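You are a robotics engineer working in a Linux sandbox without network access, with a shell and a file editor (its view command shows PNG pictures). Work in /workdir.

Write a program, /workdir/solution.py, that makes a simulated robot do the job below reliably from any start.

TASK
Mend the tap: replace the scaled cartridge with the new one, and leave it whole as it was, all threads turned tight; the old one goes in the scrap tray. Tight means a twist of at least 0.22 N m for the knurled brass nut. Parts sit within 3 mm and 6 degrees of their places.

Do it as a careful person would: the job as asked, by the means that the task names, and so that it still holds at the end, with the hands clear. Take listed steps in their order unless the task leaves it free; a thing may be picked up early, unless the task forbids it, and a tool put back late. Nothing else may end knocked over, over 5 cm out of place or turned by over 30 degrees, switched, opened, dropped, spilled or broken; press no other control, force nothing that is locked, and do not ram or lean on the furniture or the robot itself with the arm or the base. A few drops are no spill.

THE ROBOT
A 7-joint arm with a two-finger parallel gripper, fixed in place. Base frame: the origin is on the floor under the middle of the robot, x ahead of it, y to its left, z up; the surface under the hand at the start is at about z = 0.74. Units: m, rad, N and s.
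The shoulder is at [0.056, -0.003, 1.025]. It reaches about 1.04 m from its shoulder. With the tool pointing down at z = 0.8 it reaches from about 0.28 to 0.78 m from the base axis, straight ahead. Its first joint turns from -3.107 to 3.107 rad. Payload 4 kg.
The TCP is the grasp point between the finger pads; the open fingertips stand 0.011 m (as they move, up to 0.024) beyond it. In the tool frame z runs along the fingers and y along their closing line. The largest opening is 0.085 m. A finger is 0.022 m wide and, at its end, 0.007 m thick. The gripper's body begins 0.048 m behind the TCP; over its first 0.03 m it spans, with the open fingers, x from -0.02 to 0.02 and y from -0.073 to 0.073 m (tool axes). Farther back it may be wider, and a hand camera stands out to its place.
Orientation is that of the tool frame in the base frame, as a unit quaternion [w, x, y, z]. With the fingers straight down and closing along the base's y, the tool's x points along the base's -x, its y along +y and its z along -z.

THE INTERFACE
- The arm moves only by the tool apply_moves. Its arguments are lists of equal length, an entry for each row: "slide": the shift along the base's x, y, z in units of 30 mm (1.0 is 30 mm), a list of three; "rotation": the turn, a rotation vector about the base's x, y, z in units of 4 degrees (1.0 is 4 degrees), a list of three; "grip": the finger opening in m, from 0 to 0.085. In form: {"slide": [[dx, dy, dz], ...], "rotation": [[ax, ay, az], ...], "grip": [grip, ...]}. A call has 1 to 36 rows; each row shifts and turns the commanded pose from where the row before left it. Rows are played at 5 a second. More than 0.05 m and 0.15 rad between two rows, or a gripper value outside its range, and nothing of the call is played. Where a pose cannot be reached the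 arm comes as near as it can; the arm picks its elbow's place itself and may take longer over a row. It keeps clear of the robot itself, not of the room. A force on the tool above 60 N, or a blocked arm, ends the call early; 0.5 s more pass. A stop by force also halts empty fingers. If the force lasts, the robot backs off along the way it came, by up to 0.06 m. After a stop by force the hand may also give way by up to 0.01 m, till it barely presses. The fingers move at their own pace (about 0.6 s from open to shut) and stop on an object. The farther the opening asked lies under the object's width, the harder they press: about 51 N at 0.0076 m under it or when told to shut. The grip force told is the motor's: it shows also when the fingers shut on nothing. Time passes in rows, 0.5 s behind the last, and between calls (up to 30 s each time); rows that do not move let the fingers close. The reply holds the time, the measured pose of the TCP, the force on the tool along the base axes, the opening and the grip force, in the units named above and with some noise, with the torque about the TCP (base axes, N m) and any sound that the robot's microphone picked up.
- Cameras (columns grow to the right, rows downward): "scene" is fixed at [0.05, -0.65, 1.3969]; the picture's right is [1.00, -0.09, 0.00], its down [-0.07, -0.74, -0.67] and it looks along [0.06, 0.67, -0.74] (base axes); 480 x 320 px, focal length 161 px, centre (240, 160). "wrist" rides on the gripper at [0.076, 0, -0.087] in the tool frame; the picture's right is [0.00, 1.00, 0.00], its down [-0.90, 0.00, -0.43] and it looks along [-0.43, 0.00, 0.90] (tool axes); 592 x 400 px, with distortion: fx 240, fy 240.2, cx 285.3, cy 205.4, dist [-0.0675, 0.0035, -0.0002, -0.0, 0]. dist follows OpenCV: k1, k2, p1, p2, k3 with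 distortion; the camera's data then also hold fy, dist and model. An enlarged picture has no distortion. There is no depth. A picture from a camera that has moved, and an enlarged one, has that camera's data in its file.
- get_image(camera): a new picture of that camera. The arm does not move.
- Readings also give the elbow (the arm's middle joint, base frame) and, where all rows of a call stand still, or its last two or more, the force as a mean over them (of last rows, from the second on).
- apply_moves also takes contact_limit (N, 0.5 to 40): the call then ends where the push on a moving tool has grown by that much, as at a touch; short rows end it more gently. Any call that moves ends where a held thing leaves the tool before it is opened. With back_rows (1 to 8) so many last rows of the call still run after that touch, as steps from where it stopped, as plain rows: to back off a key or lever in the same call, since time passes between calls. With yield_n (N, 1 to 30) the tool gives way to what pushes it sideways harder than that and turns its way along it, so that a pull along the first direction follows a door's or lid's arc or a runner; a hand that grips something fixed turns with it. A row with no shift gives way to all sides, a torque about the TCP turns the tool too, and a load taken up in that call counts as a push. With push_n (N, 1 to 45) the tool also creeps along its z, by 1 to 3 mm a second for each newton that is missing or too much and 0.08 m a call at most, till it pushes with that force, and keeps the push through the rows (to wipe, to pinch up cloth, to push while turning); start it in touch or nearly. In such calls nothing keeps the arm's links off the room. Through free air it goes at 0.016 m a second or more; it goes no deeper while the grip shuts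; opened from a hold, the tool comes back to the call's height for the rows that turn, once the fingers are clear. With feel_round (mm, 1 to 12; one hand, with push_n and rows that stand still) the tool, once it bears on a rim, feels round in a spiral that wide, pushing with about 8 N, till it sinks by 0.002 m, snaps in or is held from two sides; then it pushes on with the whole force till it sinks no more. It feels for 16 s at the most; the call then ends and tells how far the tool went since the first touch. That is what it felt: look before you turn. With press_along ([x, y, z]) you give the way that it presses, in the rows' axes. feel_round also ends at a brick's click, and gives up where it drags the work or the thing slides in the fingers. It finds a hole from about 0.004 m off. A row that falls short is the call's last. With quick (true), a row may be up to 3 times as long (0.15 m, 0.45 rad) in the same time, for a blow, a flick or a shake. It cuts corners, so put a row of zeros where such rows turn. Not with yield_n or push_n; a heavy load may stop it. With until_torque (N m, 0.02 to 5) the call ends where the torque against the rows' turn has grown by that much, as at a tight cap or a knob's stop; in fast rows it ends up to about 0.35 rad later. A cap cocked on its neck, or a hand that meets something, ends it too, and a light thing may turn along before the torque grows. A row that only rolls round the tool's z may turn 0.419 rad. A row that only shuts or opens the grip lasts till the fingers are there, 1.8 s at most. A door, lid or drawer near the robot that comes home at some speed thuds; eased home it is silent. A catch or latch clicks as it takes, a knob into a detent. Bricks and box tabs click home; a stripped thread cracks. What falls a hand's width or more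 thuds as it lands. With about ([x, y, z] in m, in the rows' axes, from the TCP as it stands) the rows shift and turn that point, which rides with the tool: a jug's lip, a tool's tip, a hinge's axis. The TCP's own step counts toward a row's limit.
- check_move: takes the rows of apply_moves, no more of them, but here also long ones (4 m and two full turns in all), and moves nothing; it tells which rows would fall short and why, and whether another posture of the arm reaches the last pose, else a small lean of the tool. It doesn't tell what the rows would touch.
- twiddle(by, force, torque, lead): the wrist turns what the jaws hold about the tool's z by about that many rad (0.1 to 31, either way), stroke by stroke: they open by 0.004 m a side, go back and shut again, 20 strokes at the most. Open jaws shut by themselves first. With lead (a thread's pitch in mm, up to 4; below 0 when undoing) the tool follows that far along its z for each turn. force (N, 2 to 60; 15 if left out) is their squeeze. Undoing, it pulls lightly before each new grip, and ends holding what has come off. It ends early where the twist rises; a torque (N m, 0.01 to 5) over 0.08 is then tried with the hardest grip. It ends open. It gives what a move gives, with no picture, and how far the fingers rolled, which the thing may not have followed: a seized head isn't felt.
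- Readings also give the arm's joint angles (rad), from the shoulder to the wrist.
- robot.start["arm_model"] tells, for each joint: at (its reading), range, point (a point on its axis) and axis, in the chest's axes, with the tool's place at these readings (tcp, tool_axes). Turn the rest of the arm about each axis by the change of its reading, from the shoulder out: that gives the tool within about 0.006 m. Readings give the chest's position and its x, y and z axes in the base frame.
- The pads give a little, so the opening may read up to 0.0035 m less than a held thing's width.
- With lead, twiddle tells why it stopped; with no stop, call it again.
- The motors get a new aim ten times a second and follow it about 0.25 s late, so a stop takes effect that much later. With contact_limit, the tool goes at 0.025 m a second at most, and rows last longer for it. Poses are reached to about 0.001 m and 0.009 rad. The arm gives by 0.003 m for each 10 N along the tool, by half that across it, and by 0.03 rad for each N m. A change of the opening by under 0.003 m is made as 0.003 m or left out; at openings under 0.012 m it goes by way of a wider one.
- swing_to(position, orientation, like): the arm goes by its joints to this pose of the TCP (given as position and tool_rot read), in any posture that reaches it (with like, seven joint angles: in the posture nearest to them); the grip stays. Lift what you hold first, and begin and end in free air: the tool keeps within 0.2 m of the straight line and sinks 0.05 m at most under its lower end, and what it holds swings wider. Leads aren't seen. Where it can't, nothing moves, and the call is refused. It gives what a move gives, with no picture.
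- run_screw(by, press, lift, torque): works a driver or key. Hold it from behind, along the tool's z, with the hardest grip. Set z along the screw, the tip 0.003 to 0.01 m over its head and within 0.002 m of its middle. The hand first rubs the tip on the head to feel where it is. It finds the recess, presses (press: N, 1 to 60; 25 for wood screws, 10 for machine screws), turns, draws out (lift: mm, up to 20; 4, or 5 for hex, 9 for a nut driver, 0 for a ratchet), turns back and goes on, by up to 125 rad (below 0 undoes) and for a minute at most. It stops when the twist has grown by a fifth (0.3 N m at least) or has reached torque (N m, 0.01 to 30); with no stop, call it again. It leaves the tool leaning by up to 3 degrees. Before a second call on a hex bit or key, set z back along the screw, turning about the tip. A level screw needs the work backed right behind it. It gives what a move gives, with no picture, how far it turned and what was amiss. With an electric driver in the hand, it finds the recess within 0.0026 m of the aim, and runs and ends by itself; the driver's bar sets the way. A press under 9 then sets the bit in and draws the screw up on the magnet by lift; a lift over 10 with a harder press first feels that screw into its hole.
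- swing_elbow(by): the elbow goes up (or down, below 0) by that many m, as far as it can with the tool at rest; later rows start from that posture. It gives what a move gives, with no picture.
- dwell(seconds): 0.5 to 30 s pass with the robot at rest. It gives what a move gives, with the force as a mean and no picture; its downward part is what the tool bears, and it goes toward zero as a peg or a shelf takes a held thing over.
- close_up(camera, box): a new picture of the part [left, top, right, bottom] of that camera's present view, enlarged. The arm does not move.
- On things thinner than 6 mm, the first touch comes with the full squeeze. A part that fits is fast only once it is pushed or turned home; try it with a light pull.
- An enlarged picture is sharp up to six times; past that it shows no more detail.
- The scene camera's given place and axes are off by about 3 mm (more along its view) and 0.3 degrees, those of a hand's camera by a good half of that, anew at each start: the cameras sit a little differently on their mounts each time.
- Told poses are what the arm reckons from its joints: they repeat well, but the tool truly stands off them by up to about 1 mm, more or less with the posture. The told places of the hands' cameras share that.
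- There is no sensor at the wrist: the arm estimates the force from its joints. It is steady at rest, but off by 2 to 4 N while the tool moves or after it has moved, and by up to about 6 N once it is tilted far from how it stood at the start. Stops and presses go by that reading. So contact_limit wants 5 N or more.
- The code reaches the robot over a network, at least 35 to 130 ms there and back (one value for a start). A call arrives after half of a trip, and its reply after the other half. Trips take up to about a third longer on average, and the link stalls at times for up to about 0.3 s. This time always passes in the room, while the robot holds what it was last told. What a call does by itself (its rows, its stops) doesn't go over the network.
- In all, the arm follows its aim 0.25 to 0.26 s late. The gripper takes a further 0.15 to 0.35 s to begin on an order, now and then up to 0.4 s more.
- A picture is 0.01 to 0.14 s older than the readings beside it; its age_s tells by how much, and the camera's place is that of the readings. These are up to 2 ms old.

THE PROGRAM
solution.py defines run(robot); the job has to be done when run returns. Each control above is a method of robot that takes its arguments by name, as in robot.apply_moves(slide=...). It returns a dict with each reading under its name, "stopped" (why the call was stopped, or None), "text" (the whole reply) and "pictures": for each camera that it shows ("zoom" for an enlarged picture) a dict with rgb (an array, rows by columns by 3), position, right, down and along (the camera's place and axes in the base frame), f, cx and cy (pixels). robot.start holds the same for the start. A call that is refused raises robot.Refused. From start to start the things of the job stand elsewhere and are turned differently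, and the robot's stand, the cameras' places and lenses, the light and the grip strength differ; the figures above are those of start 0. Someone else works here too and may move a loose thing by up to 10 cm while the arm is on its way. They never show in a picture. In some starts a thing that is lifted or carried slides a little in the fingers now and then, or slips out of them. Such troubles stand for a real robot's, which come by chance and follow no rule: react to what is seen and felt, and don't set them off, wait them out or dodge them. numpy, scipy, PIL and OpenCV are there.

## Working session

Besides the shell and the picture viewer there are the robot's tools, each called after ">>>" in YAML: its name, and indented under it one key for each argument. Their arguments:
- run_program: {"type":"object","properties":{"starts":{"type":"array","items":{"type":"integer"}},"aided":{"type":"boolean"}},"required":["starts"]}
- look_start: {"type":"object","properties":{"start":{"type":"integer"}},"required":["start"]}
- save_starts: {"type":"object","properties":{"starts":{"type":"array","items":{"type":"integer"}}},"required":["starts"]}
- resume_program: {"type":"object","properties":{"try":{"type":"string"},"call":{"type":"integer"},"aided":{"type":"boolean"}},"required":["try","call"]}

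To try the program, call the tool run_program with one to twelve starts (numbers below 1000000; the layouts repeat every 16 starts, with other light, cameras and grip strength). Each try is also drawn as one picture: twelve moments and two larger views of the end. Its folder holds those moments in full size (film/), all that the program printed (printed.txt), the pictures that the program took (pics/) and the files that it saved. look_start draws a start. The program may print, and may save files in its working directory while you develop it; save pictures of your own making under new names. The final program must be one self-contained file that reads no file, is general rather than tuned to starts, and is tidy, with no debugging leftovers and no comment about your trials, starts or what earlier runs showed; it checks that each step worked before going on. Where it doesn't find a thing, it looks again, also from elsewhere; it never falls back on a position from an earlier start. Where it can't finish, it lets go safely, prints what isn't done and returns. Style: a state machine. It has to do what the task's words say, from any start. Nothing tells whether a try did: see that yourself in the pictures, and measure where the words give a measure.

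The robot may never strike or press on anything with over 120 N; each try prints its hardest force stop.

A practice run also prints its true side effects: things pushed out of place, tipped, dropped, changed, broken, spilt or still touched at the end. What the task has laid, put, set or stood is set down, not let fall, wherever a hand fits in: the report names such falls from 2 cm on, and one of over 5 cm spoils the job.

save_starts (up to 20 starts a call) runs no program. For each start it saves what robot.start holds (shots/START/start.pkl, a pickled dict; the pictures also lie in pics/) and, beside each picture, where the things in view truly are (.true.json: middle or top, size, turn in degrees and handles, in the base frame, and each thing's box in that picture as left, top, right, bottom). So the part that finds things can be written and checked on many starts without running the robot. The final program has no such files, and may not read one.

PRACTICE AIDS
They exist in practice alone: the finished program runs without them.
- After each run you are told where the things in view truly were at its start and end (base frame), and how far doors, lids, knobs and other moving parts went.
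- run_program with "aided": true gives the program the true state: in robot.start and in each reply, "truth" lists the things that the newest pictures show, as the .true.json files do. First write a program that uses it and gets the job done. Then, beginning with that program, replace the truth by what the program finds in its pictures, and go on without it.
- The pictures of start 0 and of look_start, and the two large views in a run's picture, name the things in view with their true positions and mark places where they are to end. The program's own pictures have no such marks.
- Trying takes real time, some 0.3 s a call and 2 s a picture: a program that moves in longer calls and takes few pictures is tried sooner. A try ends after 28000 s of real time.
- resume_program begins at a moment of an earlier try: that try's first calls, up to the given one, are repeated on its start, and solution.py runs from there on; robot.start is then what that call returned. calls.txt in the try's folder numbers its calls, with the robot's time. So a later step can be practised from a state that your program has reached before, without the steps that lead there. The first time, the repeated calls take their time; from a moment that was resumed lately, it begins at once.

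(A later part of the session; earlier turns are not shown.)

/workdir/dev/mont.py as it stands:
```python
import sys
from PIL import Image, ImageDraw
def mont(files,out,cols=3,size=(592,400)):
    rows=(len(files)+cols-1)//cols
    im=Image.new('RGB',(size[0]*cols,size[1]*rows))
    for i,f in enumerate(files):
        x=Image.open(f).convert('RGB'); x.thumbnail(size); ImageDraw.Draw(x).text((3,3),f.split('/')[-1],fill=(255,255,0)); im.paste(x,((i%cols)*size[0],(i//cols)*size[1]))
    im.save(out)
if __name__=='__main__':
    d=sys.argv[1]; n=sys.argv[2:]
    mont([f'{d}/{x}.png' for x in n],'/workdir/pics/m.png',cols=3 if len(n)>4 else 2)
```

```bash
cd /workdir && cat src/f_eyes.py
```

```text
class Eyes:
    """Takes the pictures, and knows how the hand camera really sits on its mount."""

    def __init__(self, robot, arm):
        self.robot, self.arm = robot, arm
        self.mount = np.zeros(6)
        self.first = View(robot.start["pictures"]["wrist"], arm.pose, arm.gap)
        self.camera_to_tool = np.linalg.inv(self.first.told) @ arm.pose
        self.offset = flat(np.linalg.inv(self.camera_to_tool)[:3, 3])

    def view(self, picture):
        view = View(picture, gap=self.arm.gap, mount=self.mount)
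        view.tool = view.told @ self.camera_to_tool
        return view

    def scene(self):
        return View(self.robot.get_image(camera="scene")["pictures"]["scene"])

    def wide(self):
        return self.view(self.robot.get_image(camera="wrist")["pictures"]["wrist"])

    def close(self, point, half):
        """An enlarged view that reaches about `half` to either side of a point."""
        point = carry(self.first.tool @ np.linalg.inv(self.arm.pose), point)
        size = np.array(self.first.rgb.shape[1::-1], float)
        box = size * np.clip(2 * half / MM * self.first.scale(point) / size[1], 1 / 6, 1)
        corner = np.clip(self.first.project(point) - box / 2, 0, size - box)
        reply = self.robot.close_up(camera="wrist", box=[int(b) for b in (*corner, *(corner + box))])
        return self.view(reply["pictures"]["zoom"])

    def calibrate(self, views, pose):
        """Fits the tap's block and the camera's mount together, from views at several yaws."""
        def place(x):
            for view in views:
                view.remount(x[3:])
            return upright(pose[:3, 3] + [x[0], x[1], 0], yaw_of(pose) + x[2])

        freedom = np.array([10 * MM, 10 * MM, 5 * DEG] + [3 * MM] * 3 + [0.2 * DEG] * 3)
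        x, share = fit_edges(views, BLOCK, place, freedom, windows=(7, 5, 3, 2, 1, 0.6, 0.6))
        self.mount = x[3:]
        return place(x), share

    def blobs(self, view, colour, z, smallest, largest, bridge=0.01):
        """Patches of a colour on the bench within the arm's reach, the largest first."""
        plan = Plan(view, self.arm.shoulder, 0.9, BENCH + z)
        if colour == "chrome":
            mask = plan.busy | ~plan.bench
        else:
            mask = colour_mask(plan.rgb, colour)
        if colour != "red":
            mask &= ~ndimage.binary_dilation(colour_mask(plan.rgb, "red"), iterations=3)
        return [blob for blob in plan.blobs(mask, smallest, largest, bridge)
                if 0.2 < self.arm.radius(blob[0]) < 0.9]


# ---------------------------------------------------------------------------- the bench

def hand_spheres(gap):
    """The hand as spheres (x, y, z, radius) in the tool frame."""
    side = [(0, gap / 2 + 0.004, fingertip(gap) - 0.01, 0.012), (0, gap / 2 + 0.01, -0.015, 0.018),
            (0, 0.02 + 0.4 * gap, -0.055, 0.024), (0.08, 0.02, -0.105, 0.03)]
    return np.array(side + [(x, -y, z, r) for x, y, z, r in side]
                    + [(0, 0, z, 0.046) for z in (-0.1, -0.15, -0.2)])


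class Bench:
    """What stands where, and where there is room."""

    def __init__(self, parts):
        self.parts = parts
        self.tap = None
        self.tray = None
        self.plan = None
        self.bare = None

    def seat(self, part):
        """The pose of a part that is fitted; a key lies opposite the spout."""
        return upright(self.tap[:3, 3] + UP * part.seat * MM, yaw_of(self.tap) + math.pi * part.keyed)

    def tap_top(self):
        return max([NECK_TOP] + [p.seat * MM + p.height for p in self.parts if p.place == "tap"])

    def chart(self, view):
        """Adds the bare bench that a view shows to the map."""
        self.plan = Plan(view, self.tap[:3, 3], 0.55, BENCH)
        self.bare = self.plan.bench if self.bare is None else self.bare | self.plan.bench

    def posts(self, but):
        """All that stands on the bench but one part, as posts (x, y, radius, height)."""
        posts = [(self.tap[:3, 3], 0.028, self.tap_top())]
        posts += [(carry(self.tap, [x, 0, 0]), 0.016, SPOUT_TOP)
                  for x in np.linspace(0.04, SPOUT_LENGTH - 0.012, 4)]
        posts += [(carry(self.tap, [x, y, 0]), 0.03, BLOCK_TOP * MM)
                  for x in (-0.025, 0.025) for y in (-0.05, 0, 0.05)]
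        if self.tray is not None:
            posts += [(carry(self.tray, [x, y, 0]), 0.032, TRAY_RIM)
                      for x in (-0.04, 0, 0.04) for y in (-0.025, 0.025)]
        for part in self.parts:
            if part is not but and part.place in ("bench", "tray") and part.pose is not None:
                posts += [(carry(part.pose, [x, 0, 0]), r, part.height) for x, r in part.footprint]
        return np.array([(point[0], point[1], r, height) for point, r, height in posts])

    def clearance(self, part, pose, hand, gap):
        """The room round a part at this pose and round the hand that comes down on it."""
        spheres = hand_spheres(gap)
        bodies = np.c_[carry(hand, spheres[:, :3]), spheres[:, 3]]
        if pose is not None:
            bodies = np.vstack([bodies] + [(*carry(pose, [x, 0, r]), r) for x, r in part.footprint])
        posts = self.posts(part)
        apart = np.linalg.norm(bodies[:, None, :2] - posts[:, :2], axis=-1) - posts[:, 2]
        over = bodies[:, None, 2] - BENCH - posts[:, 3]
        return (np.hypot(np.maximum(apart, 0), np.maximum(over, 0)) - bodies[:, None, 3]).min()

    def spots(self, arm):
        """Bare places with the room round each; roomy ones near the tap and the robot come first."""
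        room = ndimage.distance_transform_edt(ndimage.median_filter(self.bare, 3)) * Plan.CELL
        points, room = self.plan.points[::8, ::8].reshape(-1, 3), room[::8, ::8].ravel()
        radii = np.linalg.norm(points[:, :2] - arm.shoulder[:2], axis=1)
        cost = (np.linalg.norm(points - self.tap[:3, 3], axis=1) + 3 * np.maximum(0.09 - room, 0)
                + 2 * np.maximum(np.abs(radii - 0.52) - 0.08, 0))
        usable = (room > 0.05) & (radii < 0.7)
        return points[usable][np.argsort(cost[usable])]

    def strike_off(self, spot):
        self.bare &= np.linalg.norm(self.plan.points - spot, axis=-1) > 0.03
```

```bash
cd /workdir && cat src/g_job.py; cat dev/tail.py dev/build.sh dev/off.py dev/show.py
```

```text
# ---------------------------------------------------------------------------- the job

PULL_LEAN = 42 * DEG    # leaning keeps the wrist near the shoulder, which then has strength to spare
TIGHT = 0.65            # N m on the nut, with a margin over what the task asks
SURE = 0.42             # share of an outline that has to lie on edges
TRIES = 6               # for each step


def grip_pose(part, pose, yaw, lean=0.0):
    """Where the TCP has to be to hold an upright part."""
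    tips = (pose[:3, 3] + UP * (part.hold * MM + 0.011 * abs(math.sin(lean)))
            - heading(yaw) * 0.0095 * math.sin(lean))
    return tips - fingertip(part.width * MM) * hand_axes(yaw, lean)[:, 2]


class Job:
    """The state machine. A state does one thing, checks it, and returns the state that follows."""

    def __init__(self, robot):
        self.arm = Arm(robot)
        self.eyes = Eyes(robot, self.arm)
        parts = tap_parts()
        self.lever, self.dome, self.ring, self.nut, self.old, self.new = parts
        self.bench = Bench(parts)
        self.steps = [(part, "bench") for part in parts[:4]] + [(self.old, "tray")]
        self.steps += [(part, "tap") for part in (self.new, self.nut, self.ring, self.dome, self.lever)]
        self.tries = 0

    @property
    def part(self):
        return self.steps[0][0]

    @property
    def goal(self):
        return self.steps[0][1]

    def run(self):
        state = self.survey
        while state is not None:
            try:
                state = state()
            except (Trouble, self.arm.robot.Refused) as trouble:
                print(f"{state.__name__}: {trouble}")
                self.tries += 1
                if state == self.give_up:
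                    return
                state = self.recover if self.tries < TRIES else self.give_up

    # ------------------------------------------------------------------ getting about

    def cruise_height(self):
        """The TCP's height at which the fingers and what they hold pass over the tap."""
        hang = 0.026
        if self.arm.held is not None:
            hang = max(hang, -(self.arm.pose[:3, :3] @ self.arm.held[:3, 3])[2])
        return BENCH + self.bench.tap_top() + 0.012 + hang

    def rise(self):
        if self.arm.position[2] < self.cruise_height() - 3 * MM:
            self.arm.move(at_height(self.arm.position, self.cruise_height()), step=0.01)

    def travel(self, point, yaw, lean=0.0):
        self.rise()
        self.arm.move(at_height(point, self.cruise_height()), yaw, lean)

    def hover(self, point):
        """Brings the camera over a point, or as near to that as the arm reaches."""
        yaw, radius = self.arm.inward(point), self.arm.radius(point)
        self.travel(point + heading(yaw) * (radius - np.clip(radius - self.eyes.offset, 0.3, 0.68)), yaw)

    def stand_upright(self, elbow_out=False):
        """Changes the arm's posture over the bench, with an empty hand that hardly leans."""
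        if not self.arm.elbow_is(elbow_out):
            yaw = self.arm.inward(self.arm.position)
            self.travel(self.arm.shoulder - heading(yaw) * 0.6, yaw, 12 * DEG)
            self.arm.swing_elbow(elbow_out)

    def lookouts(self):
        """Views of the bench: from here, from the fixed camera, then from high up all round."""
        yield self.eyes.wide()
        yield self.eyes.scene()
        ahead = self.arm.inward(self.arm.position)
        for swing in (0, 30, -30, 60, -60):
            yaw = ahead + swing * DEG
            self.rise()
            self.arm.move(at_height(self.arm.shoulder - heading(yaw) * 0.55, BENCH + 0.31), yaw, 20 * DEG)
            yield self.eyes.wide()

    # ------------------------------------------------------------------ holding a part

    def open_for(self, part):
        self.arm.fingers(min(WIDE_OPEN, part.width * MM + 0.026))

    def close_on(self, part):
        """Shuts the fingers, and checks by their opening that they have the part."""
        self.arm.fingers(0.0)
        if abs(self.arm.gap - part.width * MM) > 3.5 * MM:
            self.open_for(part)
            raise Trouble(f"the fingers have not got the {part.name}")
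        self.arm.held = np.linalg.inv(self.arm.pose) @ part.pose
        self.arm.held[1, 3] = 0

    def let_go(self, place):
        part = self.part
        part.place, part.pose, self.arm.held = place, self.arm.pose @ self.arm.held, None
        self.open_for(part)

    def check_hold(self):
        """Looks how the part sits in the fingers, for it may have slid."""
        part = self.part
        view = self.eyes.close(carry(self.arm.pose @ self.arm.held, UP * min(part.height / 2, 0.03)), 0.04)
        for slack in ((4, 6), (12, 30)):
            pose, share = find_held(view, part, view.tool @ self.arm.held, slack)
            if share > SURE:
                self.arm.held = np.linalg.inv(view.tool) @ pose
                return
        self.arm.fingers(0.0)
        if self.arm.gap < part.width * MM - 3.5 * MM:
            raise Dropped(f"the {part.name} is no longer in the fingers")

    def hand_for(self, pose):
        """Position, yaw and lean of the hand that has the held part upright at this pose."""
        lean = math.atan2(self.arm.held[0, 2], -self.arm.held[2, 2])
        yaw = self.arm.inward(pose[:3, 3])
        if self.part.lines:
            yaw = yaw_of(pose) - yaw_of(hand_axes(0, lean) @ self.arm.held[:3, :3])
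        return pose[:3, 3] - hand_axes(yaw, lean) @ self.arm.held[:3, 3], yaw, lean

    def present(self, pose, height):
        """Holds the part upright at some height over a pose."""
        point, yaw, lean = self.hand_for(pose)
        self.arm.move(point + UP * height, yaw, lean, step=0.015)

    def foot(self):
        return carry(self.arm.pose, self.arm.held[:3, 3])

    def stand_on(self, pose):
        """Lowers the held part onto a surface, by touch."""
        self.travel(*self.hand_for(pose))
        self.present(pose, 0.035)
        self.check_hold()
        self.present(pose, 0.012)
        touched = self.arm.touch_down(0.025)
        if not touched or abs(self.foot()[2] - pose[2, 3]) > 7 * MM:
            raise Trouble(f"the {self.part.name} has not come down where it should")
        self.arm.unload()

    # ------------------------------------------------------------------ states: looking

    def survey(self):
        """Finds the tap by its wooden block."""
        for view in self.lookouts():
            for middle, _, _ in self.eyes.blobs(view, "wood", BLOCK_TOP * MM, 0.06, 0.2, 0.05):
                self.hover(middle)
                for near, _, yaw in self.eyes.blobs(self.eyes.wide(), "wood", BLOCK_TOP * MM,
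                                                    0.06, 0.2, 0.05):
                    if flat(near - middle) < 0.06:
                        pose, share = find_block(self.eyes.close(near, 0.12), near, yaw)
                        if share > SURE:
                            self.bench.tap = upright(at_height(pose[:3, 3], BENCH), yaw_of(pose))
                            return self.measure_tap
        raise Trouble("the tap is not to be seen")

    def measure_tap(self):
        """Looks at the tap from all sides: for its axis, the camera's mount, and the bench round it."""
        rough, self.bench.tap = self.bench.tap, None
        axis, close, wide = rough[:3, 3], [], []
        for swing in (-110, 0, 110):
            self.travel(axis, self.arm.inward(axis) + swing * DEG)
            close.append(self.eyes.close(axis + UP * 0.02, 0.1))
            wide.append(self.eyes.wide())
        self.hover(axis)
        close.append(self.eyes.close(axis + UP * 0.02, 0.13))
        wide.append(self.eyes.wide())
        pose, share = self.eyes.calibrate(close, rough)
        if share < 0.6:
            raise Trouble("the tap's block does not look as it should")
        handle = find_yaw(close[-1], self.lever, frame(UP * self.lever.seat * MM) @ pose)
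        if abs(wrap(yaw_of(handle) - yaw_of(pose))) > math.pi / 2:
            pose = upright(pose[:3, 3], yaw_of(pose) + math.pi)
        self.bench.tap = upright(at_height(pose[:3, 3], BENCH), yaw_of(pose))
        for view in wide + [self.eyes.first]:
            view.remount(self.eyes.mount)
            self.bench.chart(view)
        self.find_tray(wide)
        self.find_loose(self.new)
        return self.next_step

    def find_tray(self, views=()):
        for view in itertools.chain(views, self.lookouts()):
            for middle, sides, yaw in self.eyes.blobs(view, "red", TRAY_RIM, 0.07, 0.19, 0.03):
                if np.abs(sides - TRAY_SIZE).max() < 0.025:
                    self.bench.tray = upright(at_height(middle, BENCH + TRAY_FLOOR), yaw)
                    return
        raise Trouble("the scrap tray is not to be seen")

    def sight(self, part, place):
        """Whether the part stands on the bench near this place; if so its pose is noted."""
        self.hover(place)
        near = upright(at_height(place, BENCH))
        view = self.eyes.close(near[:3, 3] + UP * part.height / 2, max(0.06, part.handle + 0.015))
        pose, share = find_standing(view, part, near, 25)
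        if share > SURE:
            part.place, part.pose = "bench", pose
        return share > SURE

    def find_loose(self, part):
        """Looks for a loose part: where it was last, then at whatever may be it."""
        last = self.bench.tap[:3, 3] if part.pose is None else part.pose[:3, 3]
        if part.pose is not None and self.sight(part, last):
            return
        taken = [self.bench.tap[:3, 3]] + [p.pose[:3, 3] for p in self.bench.parts if p is not part
                                           and p.place == "bench" and p.colour == part.colour]
        for view in self.lookouts():
            blobs = self.eyes.blobs(view, part.colour, min(part.height / 2, 0.025),
                                    part.radius, 2 * part.radius + part.height + part.handle + 0.02)
            for middle, sides, yaw in sorted(blobs, key=lambda blob: flat(blob[0] - last))[:4]:
                ends = (-1, 1) if part.handle and sides[0] > 0.075 else (0,)
                for end in ends:
                    place = middle + end * heading(yaw) * (sides[0] / 2 - part.radius)
                    if all(flat(place - other) > 0.02 for other in taken):
                        if self.sight(part, place):
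                            return
                        taken.append(place)
        raise Trouble(f"the {part.name} is not to be seen")

    # ------------------------------------------------------------------ states: sequence

    def next_step(self):
        if not self.steps:
            return self.withdraw
        if self.goal != "tap" and self.part.place == "tap":
            return self.grip_fitted
        return self.pick

    def step_done(self):
        self.rise()
        self.steps.pop(0)
        self.tries = 0
        return self.next_step

    def withdraw(self):
        self.rise()
        self.arm.fingers(WIDE_OPEN)
        yaw = self.arm.inward(self.arm.position)
        self.arm.move(at_height(self.arm.shoulder - heading(yaw) * 0.42, BENCH + 0.3), yaw, 0.0)

    # ------------------------------------------------------------------ states: taking apart

    def grip_fitted(self):
        part, arm = self.part, self.arm
        part.pose = self.bench.seat(part)
        yaw = yaw_of(self.bench.tap) if part.lines else arm.inward(part.pose[:3, 3])
        lean = PULL_LEAN * part.tight
        point = grip_pose(part, part.pose, yaw, lean)
        self.stand_upright(elbow_out=part.tight)
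        self.open_for(part)
        self.travel(point, yaw, lean)
        arm.move(point, step=0.008, contact_limit=12)
        if part is self.nut:
            return self.unscrew
        self.close_on(part)
        return self.pull_off

    def pull_off(self):
        """Pulls straight up, harder and harder, till the part follows."""
        arm, start = self.arm, self.arm.position
        free = (self.part.entry + 5) * MM
        while arm.position[2] - start[2] < free:
            if arm.aim[2, 3] - arm.position[2] > 0.03 or not arm.shift(UP * 0.004, step=0.002, rest=1):
                arm.unload()
                raise Trouble(f"the {self.part.name} does not come off")
        return self.lift_off

    def unscrew(self):
        for _ in range(5):
            text = self.arm.call("twiddle", by=-2 * math.pi, force=30, lead=-THREAD_PITCH)
            if "come off" in text:
                self.nut.pose = frame(UP * self.nut.entry * MM) @ self.nut.pose
                self.close_on(self.nut)
                return self.lift_off
        raise Trouble("the nut does not come off")

    def lift_off(self):
        part = self.part
        part.place = "hand"
        self.rise()
        self.check_hold()
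        if self.foot()[2] < BENCH + self.bench.tap_top() or self.arm.gap < part.width * MM - 3.5 * MM:
            raise Dropped(f"the {part.name} has not come along")
        return self.scrap if self.goal == "tray" else self.park

    def park(self):
        """Sets the held part down at a free spot, turned so that it is easy to take again."""
        part, arm = self.part, self.arm
        for spot in self.bench.spots(arm):
            pose = upright(spot, arm.inward(spot) + math.pi * part.keyed)
            point, yaw, lean = self.hand_for(pose)
            if not all(arm.reaches(at_height(point, z), yaw, lean)
                       for z in (point[2], self.cruise_height())):
                continue
            hands = (frame(point, hand_axes(yaw, lean)),
                     frame(grip_pose(part, pose, arm.inward(spot)), hand_axes(arm.inward(spot))))
            if min(self.bench.clearance(part, pose, hand, WIDE_OPEN) for hand in hands) > 0.025:
                break
        else:
            raise Trouble(f"there is no room for the {part.name}")
        self.stand_on(pose)
        self.let_go("bench")
        part.pose = upright(at_height(part.pose[:3, 3], BENCH), yaw_of(part.pose))
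        return self.step_done if self.goal == "bench" else self.pick

    def scrap(self):
        """Stands the old cartridge in the tray, and sees that the tray is still round it."""
        def over_tray():
            middle = self.bench.tray[:3, 3]
            return upright(middle, self.arm.inward(middle) + math.pi)

        point, yaw, lean = self.hand_for(over_tray())
        self.travel(point + heading(yaw) * 0.06, yaw, lean)
        self.find_tray()
        self.stand_on(over_tray())
        self.let_go("tray")
        self.rise()
        self.stand_upright()
        self.hover(self.bench.tray[:3, 3])
        self.find_tray()
        inside = carry(np.linalg.inv(self.bench.tray), self.part.pose[:3, 3])[:2]
        if (np.abs(inside) > TRAY_SIZE / 2).any():
            self.part.place = "bench"
            raise Trouble("the old cartridge has missed the tray")
        return self.step_done

    # ------------------------------------------------------------------ states: putting together

    def choose_grip(self, part):
        """Yaw and lean for a loose part: in reach, with room, and as upright as may be."""
        inward = self.arm.inward(part.pose[:3, 3])
        if part.lines:
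            usual = yaw_of(part.pose) + math.pi * part.keyed
            yaws = usual + np.arange(0, 360, 90 if part.keyed else 180) * DEG
        else:
            usual, yaws = inward, inward + np.arange(0, 360, 15) * DEG
        options = []
        for yaw, lean in itertools.product(yaws, np.array([0, 20, 30, 40, 50]) * DEG):
            point = grip_pose(part, part.pose, yaw, lean)
            if all(self.arm.reaches(at_height(point, z), yaw, lean)
                   for z in (point[2], self.cruise_height() + part.hold * MM / 2)):
                room = self.bench.clearance(part, None, frame(point, hand_axes(yaw, lean)),
                                            min(WIDE_OPEN, part.width * MM + 0.026))
                options.append((min(room, 0.012) / 0.004 - lean - 0.1 * abs(wrap(yaw - usual)), yaw, lean))
        if not options:
            raise Trouble(f"the {part.name} is out of reach")
        return max(options)[1:]

    def pick(self):
        """Takes a loose part from the bench, with a last look just over it."""
        part, arm = self.part, self.arm
        self.rise()
        self.stand_upright()
        self.open_for(part)
        self.find_loose(part)
        yaw, lean = self.choose_grip(part)
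        point = grip_pose(part, part.pose, yaw, lean)
        self.travel(point, yaw, lean)
        arm.move(point + UP * (part.height - part.hold * MM + 0.012), step=0.015)
        view = self.eyes.close(part.pose[:3, 3] + UP * part.height / 2, 0.045)
        pose, share = refine([view], part, part.pose, [2, 2, 0.3, 0.01, 0.01, 2 * bool(part.lines) + 0.01],
                             windows=(2, 1.2, 0.8, 0.5, 0.4))
        if share * looks_right(view, part, pose) < SURE:
            raise Trouble(f"the {part.name} is no longer where it was")
        part.pose = pose
        point = grip_pose(part, pose, yaw, lean)
        arm.move(point, step=0.004, contact_limit=8)
        self.close_on(part)
        part.place = "hand"
        arm.shift(UP * 0.02, step=0.005)
        self.check_hold()
        if self.goal != "tap":
            return self.scrap if self.goal == "tray" else self.park
        return self.fit

    def fit(self):
        """Lowers the held part into or over the tap, feeling for the way if it catches."""
        part, arm = self.part, self.arm
        seat = self.bench.seat(part)
        point, yaw, lean = self.hand_for(seat)
        if abs(lean) > 12 * DEG or abs(wrap(yaw - arm.inward(point))) > 125 * DEG:
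            return self.park
        clear = BENCH + self.bench.tap_top() + 0.005 - seat[2, 3]
        self.travel(point, yaw, lean)
        self.check_hold()
        self.present(seat, clear)
        arm.sounds = ""
        arm.touch_down(clear + 0.008)
        if self.foot()[2] - seat[2, 3] > (part.entry + 2.5) * MM:
            self.feel_round()
        if self.foot()[2] - seat[2, 3] > (part.entry + 2.5) * MM:
            raise Trouble(f"the {part.name} does not go on")
        if part.keyed:
            self.push(30, until=lambda: self.foot()[2] < seat[2, 3] + 0.5 * MM)
        arm.unload()
        self.let_go("tap")
        return self.screw_on if part is self.nut else self.press_home

    def feel_round(self):
        self.arm.call("apply_moves", slide=[[0, 0, 0]] * 3, rotation=[[0, 0, 0]] * 3,
                      grip=[0.0] * 3, push_n=10, feel_round=3, press_along=[0, 0, -1])

    def push(self, most, until):
        """Presses down harder and harder, up to a force or till something has happened."""
        arm = self.arm
        while not until() and arm.force[2] < most and arm.position[2] - arm.aim[2, 3] < 0.045:
            if not arm.shift(-UP * 0.003, step=0.0015, rest=1):
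                break

    def screw_on(self):
        nut, arm = self.nut, self.arm
        point = grip_pose(nut, frame(UP * nut.entry * MM) @ self.bench.seat(nut), 0.0)
        arm.move(point, arm.inward(point), 0.0, step=0.003)
        for _ in range(7):
            text = arm.call("twiddle", by=2 * math.pi, force=30, lead=THREAD_PITCH, torque=TIGHT)
            arm.opening = arm.gap
            if "rose to the torque" in text and abs(arm.reading["fingers rolled"]) < 0.3:
                return self.press_home
        raise Trouble("the nut does not get tight")

    def press_home(self):
        """Bears on the part's top with the fingertips: to make it click, and to feel its height."""
        part, arm = self.part, self.arm
        clicks = part in (self.dome, self.lever)
        top = self.bench.seat(part)[:3, 3] + UP * (part.height + fingertip(part.crown * MM))
        arm.move(at_height(arm.position, top[2] + 0.012), step=0.008)
        arm.move(top + UP * 0.012, arm.inward(top), 0.0)
        arm.fingers(part.crown * MM)
        arm.touch_down(0.018)
        if part.tight:
            self.push(52 if clicks else 25, until=lambda: clicks and "snap" in arm.sounds)
            arm.unload()
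        proud = arm.position[2] - top[2]
        print("    proud %.1f" % (proud / MM))
        arm.move(top + UP * 0.012, step=0.004)
        if abs(proud) > 2.5 * MM or clicks and "snap" not in arm.sounds:
            raise Trouble(f"the {part.name} is not home ({proud / MM:.1f} mm)")
        return self.step_done

    # ------------------------------------------------------------------ states: when it goes wrong

    def recover(self):
        """Gets the hand clear, and goes on from where the part now is."""
        part, arm = self.part, self.arm
        arm.unload()
        if self.bench.plan is None:
            return self.survey
        if part.place == "hand" and arm.gap > part.width * MM - 3.5 * MM:
            self.rise()
            return self.scrap if self.goal == "tray" else self.park
        if part.place == "hand":
            part.place, part.pose = "bench", upright(at_height(self.foot(), BENCH))
        arm.held = None
        self.open_for(part)
        self.rise()
        if part.place == "tap" and self.goal == "tap":
            return self.screw_on if part is self.nut else self.press_home
        return self.next_step

    def give_up(self):
        print("Not done:", ", ".join(f"{part.name} to the {goal}" for part, goal in self.steps))


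def run(robot):
    Job(robot).run()


# ======================= development logging (not part of the final program)
import pickle, traceback, time as _time
_STD=('time_s','position','tool_rot','ft_force','moment','finger_gap','grasp_force','joint angles','elbow','chest position','chest axes','mean force','stops so far',"joints allow a turn about the tool's z of")
_NAMES={'lever':'lever','dome':'dome','limit ring':'ring','nut':'nut','old cartridge':'scaled','new cartridge':'new'}
class _Spy:
    def __init__(s,r): s._r=r; s.start=r.start; s.Refused=r.Refused; s.n=0; s.truth=None; s.t=0; s.log=open('log.txt','w')
    def __getattr__(s,k):
        f=getattr(s._r,k)
        def g(**kw):
            s.n+=1; r=f(**kw)
            if r.get('truth'): s.truth=r['truth']
            if 'position' in r:
                s.t=r['time_s']; extra=[l for l in r['text'].split('\n') if l.split(':')[0] not in _STD]
                o={a:b for a,b in kw.items() if a not in('slide','rotation','grip')}
                d=np.sum(kw['slide'],0)*30 if 'slide' in kw else np.zeros(3)
                print(s.n,k,o or '','d %.1f %.1f %.1f'%tuple(d),'p %.1f %.1f %.1f'%tuple(np.array(r['position'])*1e3),'F',*r['ft_force'],'M',*r['moment'],'g %.1f'%(r['finger_gap']*1e3),'j3 %.2f'%r['joint angles'][2],*extra,file=s.log,flush=True)
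                for l in extra:
                    if 'heard' in l or 'left the tool' in l or 'out of reach' in l or (k=='twiddle' and 'stopped' in l) or 'feel_round' in kw or 'above 60' in l: print('     #%d'%s.n,l[:150],'Fz',r['ft_force'][2])
            return r
        return g
def _ps(p): return '(%.1f %.1f %.1f) y%.1f t%.1f'%(*(p[:3,3]*1e3),yaw_of(p)/DEG,tilt_of(p)/DEG)
_count=[0]
def _truth(part):
    for t in _spy.truth or []:
        if _NAMES.get(part.name,'?') in t['name'] and 'centre' in t: return 'T(%.0f %.0f %.0f) y%.0f t%s'%(t['centre'][0]*1e3,t['centre'][1]*1e3,t['foot_top_z'][0]*1e3,t['yaw']+(90 if part.keyed else -90),t['tilt'])
    return ''
def _save(kind,view,part,near,pose,share,extra=None):
    _count[0]+=1; name='v%02d_%s_%s'%(_count[0],kind,part.name.split()[0])
    im=np.ascontiguousarray(view.picture['rgb'][:,:,::-1])
    pickle.dump(dict(picture={k:v for k,v in view.picture.items() if k!='rgb'},png=cv2.imencode('.png',im)[1],tool=view.tool,gap=view.gap,mount=_job.eyes.mount,part=part.name,near=near,pose=pose,share=share,extra=extra,truth=_spy.truth),open(name+'.pkl','wb'))
    return name
_fs,_fh=find_standing,find_held
def find_standing(view,part,near,spread):
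    pose,share=_fs(view,part,near,spread); n=_save('stand',view,part,near,pose,share,spread)
    print('   ',n,_ps(pose),'%.2f'%share,_truth(part)); return pose,share
def find_held(view,part,near,slack):
    pose,share=_fh(view,part,near,slack); n=_save('held',view,part,near,pose,share,slack)
    d=view.tool[:3,:3].T@(pose[:3,3]-near[:3,3])*1e3
    print('   ',n,_ps(pose),'d %.1f %.1f %.1f'%tuple(d),'%.2f'%share,_truth(part)); return pose,share
def _wrap(name):
    f=getattr(Job,name)
    def g(self,*a,**k):
        print('%s %s #%d %.0fs'%(name,self.part.name if self.steps else '',_spy.n,_spy.t)); r=f(self,*a,**k)
        if name=='measure_tap': print('    tap',_ps(self.bench.tap),'mount',np.round(self.eyes.mount[:3]*1e3,1),np.round(self.eyes.mount[3:]/DEG,2),'tray',_ps(self.bench.tray))
        return r
    g.__name__=name; setattr(Job,name,g)
for _n in ('survey','measure_tap','grip_fitted','park','scrap','pick','fit','screw_on','press_home','recover','withdraw'): _wrap(_n)
def run(robot):
    global _spy,_job
    _spy=_Spy(robot); _job=Job(_spy)
    try:
        if '_setup' in globals(): _setup(_job)
        _job.run()
    except Exception: traceback.print_exc(file=__import__('sys').stdout)
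    print('END %.0fs'%_spy.t,_spy.n,'calls; steps left',len(_job.steps))
#!/bin/bash
cd /workdir; cat src/[a-y]_*.py "$@" > solution.py; python3 -c "import ast;ast.parse(open('solution.py').read())" && python3 -m pyflakes solution.py 2>/dev/null | head; wc -l solution.py
"""Offline helpers: load the program's source and saved pictures."""
import sys,pickle,json,glob,time,os
from dataclasses import replace
for n in sorted(glob.glob('/workdir/src/[a-y]_*.py')): exec(compile(open(n).read(),n,'exec'))
sys.path.insert(0,'/workdir/dev')
from mont import mont
def load(path,gap=0.085,mount=np.zeros(6)):
    d=pickle.load(open(path,'rb'))
    if len(d)==2:
        ref=load('/workdir/runs/014_start0/blk135.pkl'); v=View(d[0],None,gap,mount); v.tool=v.told@np.linalg.inv(ref.told)@ref.tool; return v
    pic,rep,pos,rot=d
    w,x,y,z=rot
    return View(pic,frame(pos,Rotation.from_quat([x,y,z,w]).as_matrix()),gap,mount)
def draw(view,items,name):
    im=cv2.resize(view.picture['rgb'][:,:,::-1].copy(),None,fx=2,fy=2,interpolation=cv2.INTER_CUBIC)
    for part,pose in items:
        pts,_=view.outline(part,pose)
        for u,v in view.project(carry(pose,pts)): cv2.circle(im,(int(round((u+.5)*2*8-4)),int(round((v+.5)*2*8-4))),14,(0,255,0),-1,cv2.LINE_AA,3)
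    cv2.imwrite(name,im); return name
def ps(pose): return '(%.1f %.1f %.1f) yaw %.1f tilt %.1f'%(*(pose[:3,3]*1e3),yaw_of(pose)/DEG,tilt_of(pose)/DEG)
def rect(v,pose,z,x0,x1,y0,y1,k,name,plane='z'):
    xs=np.arange(x0,x1,1/k); ys=np.arange(y1,y0,-1/k); X,Y=np.meshgrid(xs,ys)
    P=np.stack([X,Y,z+0*X],-1) if plane=='z' else (np.stack([z+0*X,X,Y],-1) if plane=='x' else np.stack([X,z+0*X,Y],-1))
    im=v.colours(carry(pose,P*MM)).astype(np.uint8)[:,:,::-1].copy()
    for x in range(int(np.ceil(x0/5)*5),int(x1),5): cv2.line(im,(int((x-x0)*k),0),(int((x-x0)*k),8),(0,255,0)); cv2.putText(im,str(x),(int((x-x0)*k)-6,20),0,.35,(0,255,0))
    for y in range(int(np.ceil(y0/5)*5),int(y1),5): cv2.line(im,(0,int((y1-y)*k)),(8,int((y1-y)*k)),(0,255,0)); cv2.putText(im,str(y),(10,int((y1-y)*k)+4),0,.35,(0,255,0))
    cv2.imwrite(name,im); return name
PARTS={p.name:p for p in tap_parts()}
def lv(path):
    d=pickle.load(open(path,'rb')); pic=dict(d['picture'],rgb=cv2.imdecode(d['png'],1)[:,:,::-1])
    return View(pic,d['tool'],d['gap'],d['mount']),PARTS[d['part']],d
exec(open('/workdir/dev/off.py').read())
out=[]
for a in sys.argv[1:]:
    run,_,nums=a.partition(':')
    for n in nums.split(','):
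        for f in sorted(glob.glob(f'/workdir/runs/{run}*/v{n}*.pkl')):
            v,part,d=lv(f); out.append(draw(v,[(part,d['pose'])],'/workdir/pics/%s_%s.png'%(f.split('/')[-2],f.split('/')[-1][:-4])))
mont(out,'/workdir/pics/m.png',cols=3 if len(out)<10 else 4,size=(592,400) if len(out)<10 else (460,311))
```

```bash
cd /workdir && ls runs | tail -30; for s in 1 2 4; do echo "== $s"; cat runs/017_start$s/printed.txt | cut -c1-190 | head -80; done
```

```text
002_start1
003_start0
004_start0
005_start0
006_start0
007_start0
008_start0
009_start0
010_start0
011_start1
011_start2
012_start2
013_start1
013_start2
013_start3
013_start4
014_start0
015_start0
016_start0
017_start0
017_start1
017_start2
017_start3
017_start4
017_start5
018_start1
019_start5
== 1
survey lever #0 0s
measure_tap lever #4 6s
    v01_stand_new (668.9 -371.4 740.3) y-114.4 t0.0 0.83 T(668 -373 740) y245 t0
    tap (558.4 -488.7 740.0) y135.3 t0.0 mount [1.  0.9 1.1] [-0.    0.14 -0.47] tray (378.9 -616.0 744.0) y45.0 t0.0
grip_fitted lever #19 28s
     #29 heard: pop Fz -0.9
    v02_held_lever (558.2 -491.0 895.2) y136.1 t6.0 d -0.2 0.0 3.3 0.60 T(534 -465 898) y-225 t0
park lever #31 46s
    v03_held_lever (550.2 -303.7 771.5) y148.3 t6.4 d -3.8 0.0 2.0 0.69 T(525 -286 776) y-213 t6
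grip_fitted dome #39 62s
     #48 heard: pop Fz -2.0
    v04_held_dome (556.1 -490.3 898.5) y135.4 t0.1 d 0.6 0.3 -0.9 0.71 T(557 -490 897) y-225 t0
park dome #50 80s
    v05_held_dome (377.2 -434.4 776.2) y126.2 t3.9 d 2.7 -0.2 0.6 0.75 T(377 -432 774) y-234 t1
grip_fitted limit ring #58 96s
     #60 out of reach, approached as far as the arm can: row 1 Fz -0.4
    v06_held_limit (557.9 -489.3 899.2) y135.3 t0.3 d 0.5 -0.4 -0.3 0.79 T(558 -488 898) y-225 t0
park limit ring #68 112s
    v07_held_limit (391.8 -319.2 775.3) y135.9 t0.3 d -0.0 0.0 -0.0 0.79 T(392 -318 774) y-224 t0
grip_fitted nut #76 127s
     #83 stopped: it turns too hard, or the strokes slip, at about 1.11 N m Fz 1.3
     #84 stopped: it turns too hard, or the strokes slip, at about 1.09 N m Fz -0.4
unscrew: the nut does not come off
recover nut #84 361s
grip_fitted nut #87 365s
     #92 stopped: it turns too hard, or the strokes slip, at about 1.12 N m Fz 0.3
     #93 stopped: it turns too hard, or the strokes slip, at about 1.14 N m Fz 0.0
     #95 stopped: it turns too hard, or the strokes slip, at about 1.10 N m Fz -0.1
unscrew: the nut does not come off
recover nut #95 603s
grip_fitted nut #98 608s
unscrew: the nut does not come off
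recover nut #106 853s
grip_fitted nut #109 857s
     #114 stopped: it turns too hard, or the strokes slip, at about 1.14 N m Fz -0.5
     #115 stopped: it turns too hard, or the strokes slip, at about 1.12 N m Fz -0.7
     #117 stopped: it turns too hard, or the strokes slip, at about 1.12 N m Fz -0.3
unscrew: the nut does not come off
recover nut #117 1017s
grip_fitted nut #120 1022s
     #125 stopped: it turns too hard, or the strokes slip, at about 1.11 N m Fz 0.3
     #128 stopped: it turns too hard, or the strokes slip, at about 1.11 N m Fz -0.3
unscrew: the nut does not come off
recover nut #128 1245s
grip_fitted nut #131 1249s
     #135 stopped: it turns too hard, or the strokes slip, at about 1.08 N m Fz -0.5
     #136 stopped: it turns too hard, or the strokes slip, at about 1.13 N m Fz -0.3
     #137 stopped: it turns too hard, or the strokes slip, at about 1.13 N m Fz -0.7
     #138 stopped: it turns too hard, or the strokes slip, at about 1.12 N m Fz -0.5
     #139 stopped: it turns too hard, or the strokes slip, at about 1.12 N m Fz -0.2
unscrew: the nut does not come off
Not done: nut to the bench, old cartridge to the tray, new cartridge to the tap, nut to the tap, limit ring to the tap, dome to the tap, lever to the tap
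END 1418s 139 calls; steps left 7
== 2
survey lever #0 0s
measure_tap lever #4 6s
    v01_stand_new (566.3 -565.6 740.4) y-136.9 t0.0 0.83 T(564 -567 740) y223 t0
    tap (453.3 -522.5 740.0) y135.2 t0.0 mount [-1.3  0.3 -0. ] [-0.07  0.24 -0.12] tray (272.0 -650.0 744.0) y45.0 t0.0
grip_fitted lever #22 32s
     #35 heard: pop Fz 0.3
    v02_held_lever (454.3 -521.3 893.4) y135.9 t3.6 d -3.8 -0.1 3.9 0.62 T(430 -499 897) y-225 t1
park lever #37 52s
     #40 heard: thud Fz 1.7
     #40 stopped in row 1: the held thing left the tool; the commanded pose is now the measured one Fz 1.7
park: the part has slipped out of the fingers
recover lever #40 56s
pick lever #43 59s
     #45 out of reach, approached as far as the arm can: row 1 Fz 0.7
    v03_stand_lever (478.4 -353.1 740.0) y43.1 t0.0 0.14 T(464 -338 728) y-121 t116
    v04_stand_lever (441.4 -358.6 740.0) y43.9 t0.0 0.33 T(464 -338 728) y-121 t116
    v05_stand_lever (475.5 -317.8 740.0) y-121.9 t0.0 0.14 T(464 -338 728) y-121 t116
    v06_stand_lever (566.2 -566.7 740.0) y122.9 t0.0 0.26 T(464 -338 728) y-121 t116
    v07_stand_lever (554.0 -159.0 740.0) y0.0 t0.0 0.00 T(464 -338 728) y-121 t116
    v08_stand_lever (517.1 -456.2 740.0) y-51.4 t0.0 0.17 T(464 -338 728) y-121 t116
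    v09_stand_lever (562.1 -604.3 740.0) y109.0 t0.0 0.08 T(464 -338 728) y-121 t116
    v10_stand_lever (355.5 -667.9 740.0) y131.9 t0.0 0.12 T(464 -338 728) y-121 t116
    v11_stand_lever (363.2 -46.7 740.0) y41.4 t0.0 0.29 T(464 -338 728) y-121 t116
    v12_stand_lever (449.1 18.8 740.0) y-129.6 t0.0 0.24 T(464 -338 728) y-121 t116
    v13_stand_lever (476.2 -579.7 740.0) y0.0 t0.0 0.00 T(464 -338 728) y-121 t116
    v14_stand_lever (525.5 -467.3 740.0) y139.3 t0.0 0.21 T(464 -338 728) y-121 t116
    v15_stand_lever (425.0 32.1 740.0) y51.2 t0.0 0.20 T(464 -338 728) y-121 t116
    v16_stand_lever (427.2 86.9 740.0) y52.2 t0.0 0.17 T(464 -338 728) y-121 t116
    v17_stand_lever (393.3 83.8 740.0) y-126.0 t0.0 0.24 T(464 -338 728) y-121 t116
    v18_stand_lever (332.0 233.4 740.0) y50.7 t0.0 0.15 T(464 -338 728) y-121 t116
    v19_stand_lever (362.3 221.0 740.0) y-128.9 t0.0 0.22 T(464 -338 728) y-121 t116
    v20_stand_lever (347.2 279.8 740.0) y51.1 t0.0 0.19 T(464 -338 728) y-121 t116
    v21_stand_lever (556.5 -488.5 740.0) y133.8 t0.0 0.22 T(464 -338 728) y-121 t116
pick: the lever is not to be seen
recover lever #96 138s
pick lever #98 140s
    v22_stand_lever (478.3 -353.1 740.0) y43.0 t0.0 0.14 T(464 -338 728) y-121 t116
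    v23_stand_lever (439.2 -362.1 740.0) y44.8 t0.0 0.27 T(464 -338 728) y-121 t116
    v24_stand_lever (485.2 -307.7 740.0) y-123.4 t0.0 0.18 T(464 -338 728) y-121 t116
    v25_stand_lever (567.2 -566.6 740.0) y123.9 t0.0 0.24 T(464 -338 728) y-121 t116
    v26_stand_lever (530.0 -154.0 740.0) y140.3 t0.0 0.01 T(464 -338 728) y-121 t116
    v27_stand_lever (555.6 -41.7 740.0) y157.5 t0.0 0.01 T(464 -338 728) y-121 t116
    v28_stand_lever (525.9 -29.6 740.0) y133.6 t0.0 0.03 T(464 -338 728) y-121 t116
    v29_stand_lever (567.0 -570.7 740.0) y123.2 t0.0 0.15 T(464 -338 728) y-121 t116
    v30_stand_lever (671.7 -575.1 740.0) y-131.2 t0.0 0.27 T(464 -338 728) y-121 t116
    v31_stand_lever (751.0 -560.0 740.0) y0.0 t0.0 0.00 T(464 -338 728) y-121 t116
    v32_stand_lever (383.4 141.8 740.0) y-126.9 t0.0 0.23 T(464 -338 728) y-121 t116
    v33_stand_lever (393.7 211.1 740.0) y50.9 t0.0 0.15 T(464 -338 728) y-121 t116
    v34_stand_lever (363.4 167.6 740.0) y-126.0 t0.0 0.19 T(464 -338 728) y-121 t116
    v35_stand_lever (237.0 291.0 740.0) y39.2 t0.0 0.15 T(464 -338 728) y-121 t116
    v36_stand_lever (218.6 306.7 740.0) y-173.2 t0.0 0.18 T(464 -338 728) y-121 t116
    v37_stand_lever (276.2 321.0 740.0) y39.0 t0.0 0.14 T(464 -338 728) y-121 t116
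    v38_stand_lever (237.7 349.2 740.0) y51.8 t0.0 0.11 T(464 -338 728) y-121 t116
    v39_stand_lever (197.5 -463.2 740.0) y0.0 t0.0 0.00 T(464 -338 728) y-121 t116
    v40_stand_lever (87.9 -344.4 740.0) y-128.7 t0.0 0.13 T(464 -338 728) y-121 t116
pick: the lever is not to be seen
recover lever #149 207s
pick lever #151 210s
     #153 out of reach, approached as far as the arm can: row 1 Fz 0.5
    v41_stand_lever (478.7 -353.8 740.0) y43.3 t0.0 0.16 T(464 -338 728) y-121 t116
    v42_stand_lever (439.5 -361.6 740.0) y44.6 t0.0 0.31 T(464 -338 728) y-121 t116
    v43_stand_lever (464.4 -335.5 740.0) y43.5 t0.0 0.23 T(464 -338 728) y-121 t116
    v44_stand_lever (566.7 -567.5 740.0) y123.4 t0.0 0.23 T(464 -338 728) y-121 t116
    v45_stand_lever (522.8 -152.0 740.0) y133.5 t0.0 0.01 T(464 -338 728) y-121 t116
    v46_stand_lever (551.2 -608.6 740.0) y68.9 t0.0 0.06 T(464 -338 728) y-121 t116
    v47_stand_lever (353.8 -669.5 740.0) y129.6 t0.0 0.11 T(464 -338 728) y-121 t116
    v48_stand_lever (398.2 -26.0 740.0) y-139.8 t0.0 0.21 T(464 -338 728) y-121 t116
    v49_stand_lever (454.8 25.4 740.0) y-131.8 t0.0 0.28 T(464 -338 728) y-121 t116
    v50_stand_lever (482.5 -582.2 740.0) y0.0 t0.0 0.00 T(464 -338 728) y-121 t116
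    v51_stand_lever (528.5 -468.8 740.0) y139.5 t0.0 0.20 T(464 -338 728) y-121 t116
    v52_stand_lever (432.6 46.7 740.0) y37.9 t0.0 0.20 T(464 -338 728) y-121 t116
    v53_stand_lever (406.2 126.5 740.0) y-127.3 t0.0 0.21 T(464 -338 728) y-121 t116
    v54_stand_lever (392.7 90.0 740.0) y-126.7 t0.0 0.23 T(464 -338 728) y-121 t116
    v55_stand_lever (326.7 238.2 740.0) y-128.3 t0.0 0.14 T(464 -338 728) y-121 t116
    v56_stand_lever (364.9 233.0 740.0) y51.9 t0.0 0.13 T(464 -338 728) y-121 t116
    v57_stand_lever (337.5 278.0 740.0) y52.0 t0.0 0.19 T(464 -338 728) y-121 t116
pick: the lever is not to be seen
recover lever #200 287s
pick lever #202 290s
    v58_stand_lever (478.8 -353.0 740.0) y43.1 t0.0 0.14 T(464 -338 728) y-121 t116
== 4
survey lever #0 0s
measure_tap lever #4 6s
    v01_stand_new (332.5 -215.0 740.3) y123.9 t0.0 0.86 T(331 -215 740) y124 t0
    tap (382.3 -451.5 740.0) y135.1 t0.0 mount [ 2.8 -0.2  1.4] [ 0.1   0.1  -0.04] tray (201.2 -577.9 744.0) y45.0 t0.0
grip_fitted lever #19 29s
     #30 heard: pop Fz -1.8
    v02_held_lever (384.8 -452.1 896.3) y134.5 t1.4 d -1.9 0.1 3.1 0.57 T(360 -429 898) y-225 t1
park lever #32 49s
    v03_held_lever (506.7 -329.7 775.3) y142.9 t3.6 d 0.3 0.0 1.4 0.63 T(478 -311 779) y-216 t1
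grip_fitted dome #40 64s
     #47 heard: pop Fz -2.9
    v04_held_dome (382.2 -451.3 901.4) y135.2 t3.6 d 0.9 -0.1 -3.9 0.79 T(382 -454 898) y-225 t0
park dome #49 79s
     #51 out of reach, approached as far as the arm can: row 5 (row 5: joint 4 at its end (1 is at the shoulder); short by 0.015 m and 0.0 rad) Fz -0.4
     #52 out of reach, approached as far as the arm can: row 2 (row 2: joint 4 at its end (1 is at the shoulder); short by 0.015 m and 0.0 rad) Fz -0.2
     #53 out of reach, approached as far as the arm can: row 2 (row 2: joint 4 at its end (1 is at the shoulder); short by 0.015 m and 0.017 rad) Fz 1.0
park: the hand cannot get to where it has to go
recover dome #53 86s
park dome #55 89s
     #57 out of reach, approached as far as the arm can: row 4 (row 4: joint 4 at its end (1 is at the shoulder); short by 0.008 m and 0.0 rad) Fz 0.3
     #58 out of reach, approached as far as the arm can: row 2 (row 2: joint 4 at its end (1 is at the shoulder); short by 0.014 m and 0.0 rad) Fz 0.9
     #59 out of reach, approached as far as the arm can: row 2 (row 2: joint 4 at its end (1 is at the shoulder); short by 0.014 m and 0.0 rad) Fz 0.2
park: the hand cannot get to where it has to go
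recover dome #59 94s
park dome #61 96s
     #63 out of reach, approached as far as the arm can: row 5 (row 5: joint 4 at its end (1 is at the shoulder); short by 0.015 m and 0.0 rad) Fz 0.4
     #64 out of reach, approached as far as the arm can: row 2 (row 2: joint 4 at its end (1 is at the shoulder); short by 0.015 m and 0.0 rad) Fz -0.2
     #65 out of reach, approached as far as the arm can: row 1 (row 1: joint 4 at its end (1 is at the shoulder); short by 0.007 m and 0.0 rad) Fz -0.8
park: the hand cannot get to where it has to go
recover dome #65 101s
park dome #67 104s
     #69 out of reach, approached as far as the arm can: row 4 (row 4: joint 4 at its end (1 is at the shoulder); short by 0.008 m and 0.0 rad) Fz -0.6
     #70 out of reach, approached as far as the arm can: row 2 (row 2: joint 4 at its end (1 is at the shoulder); short by 0.014 m and 0.0 rad) Fz -0.1
     #71 out of reach, approached as far as the arm can: row 2 (row 2: joint 4 at its end (1 is at the shoulder); short by 0.014 m and 0.0 rad) Fz 0.3
park: the hand cannot get to where it has to go
recover dome #71 108s
park dome #73 111s
     #75 out of reach, approached as far as the arm can: row 4 (row 4: joint 4 at its end (1 is at the shoulder); short by 0.008 m and 0.0 rad) Fz -0.4
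     #76 out of reach, approached as far as the arm can: row 2 (row 2: joint 4 at its end (1 is at the shoulder); short by 0.014 m and 0.0 rad) Fz 0.4
     #77 out of reach, approached as far as the arm can: row 2 (row 2: joint 4 at its end (1 is at the shoulder); short by 0.014 m and 0.017 rad) Fz 0.2
park: the hand cannot get to where it has to go
recover dome #77 115s
park dome #79 118s
     #81 out of reach, approached as far as the arm can: row 4 (row 4: joint 4 at its end (1 is at the shoulder); short by 0.008 m and 0.0 rad) Fz 0.3
     #82 out of reach, approached as far as the arm can: row 2 (row 2: joint 4 at its end (1 is at the shoulder); short by 0.014 m and 0.0 rad) Fz 0.3
     #83 out of reach, approached as far as the arm can: row 2 (row 2: joint 4 at its end (1 is at the shoulder); short by 0.014 m and 0.017 rad) Fz -0.2
park: the hand cannot get to where it has to go
Not done: dome to the bench, limit ring to the bench, nut to the bench, old cartridge to the tray, new cartridge to the tap, nut to the tap, limit ring to the tap, dome to the tap, lever to 
END 123s 83 calls; steps left 9
```

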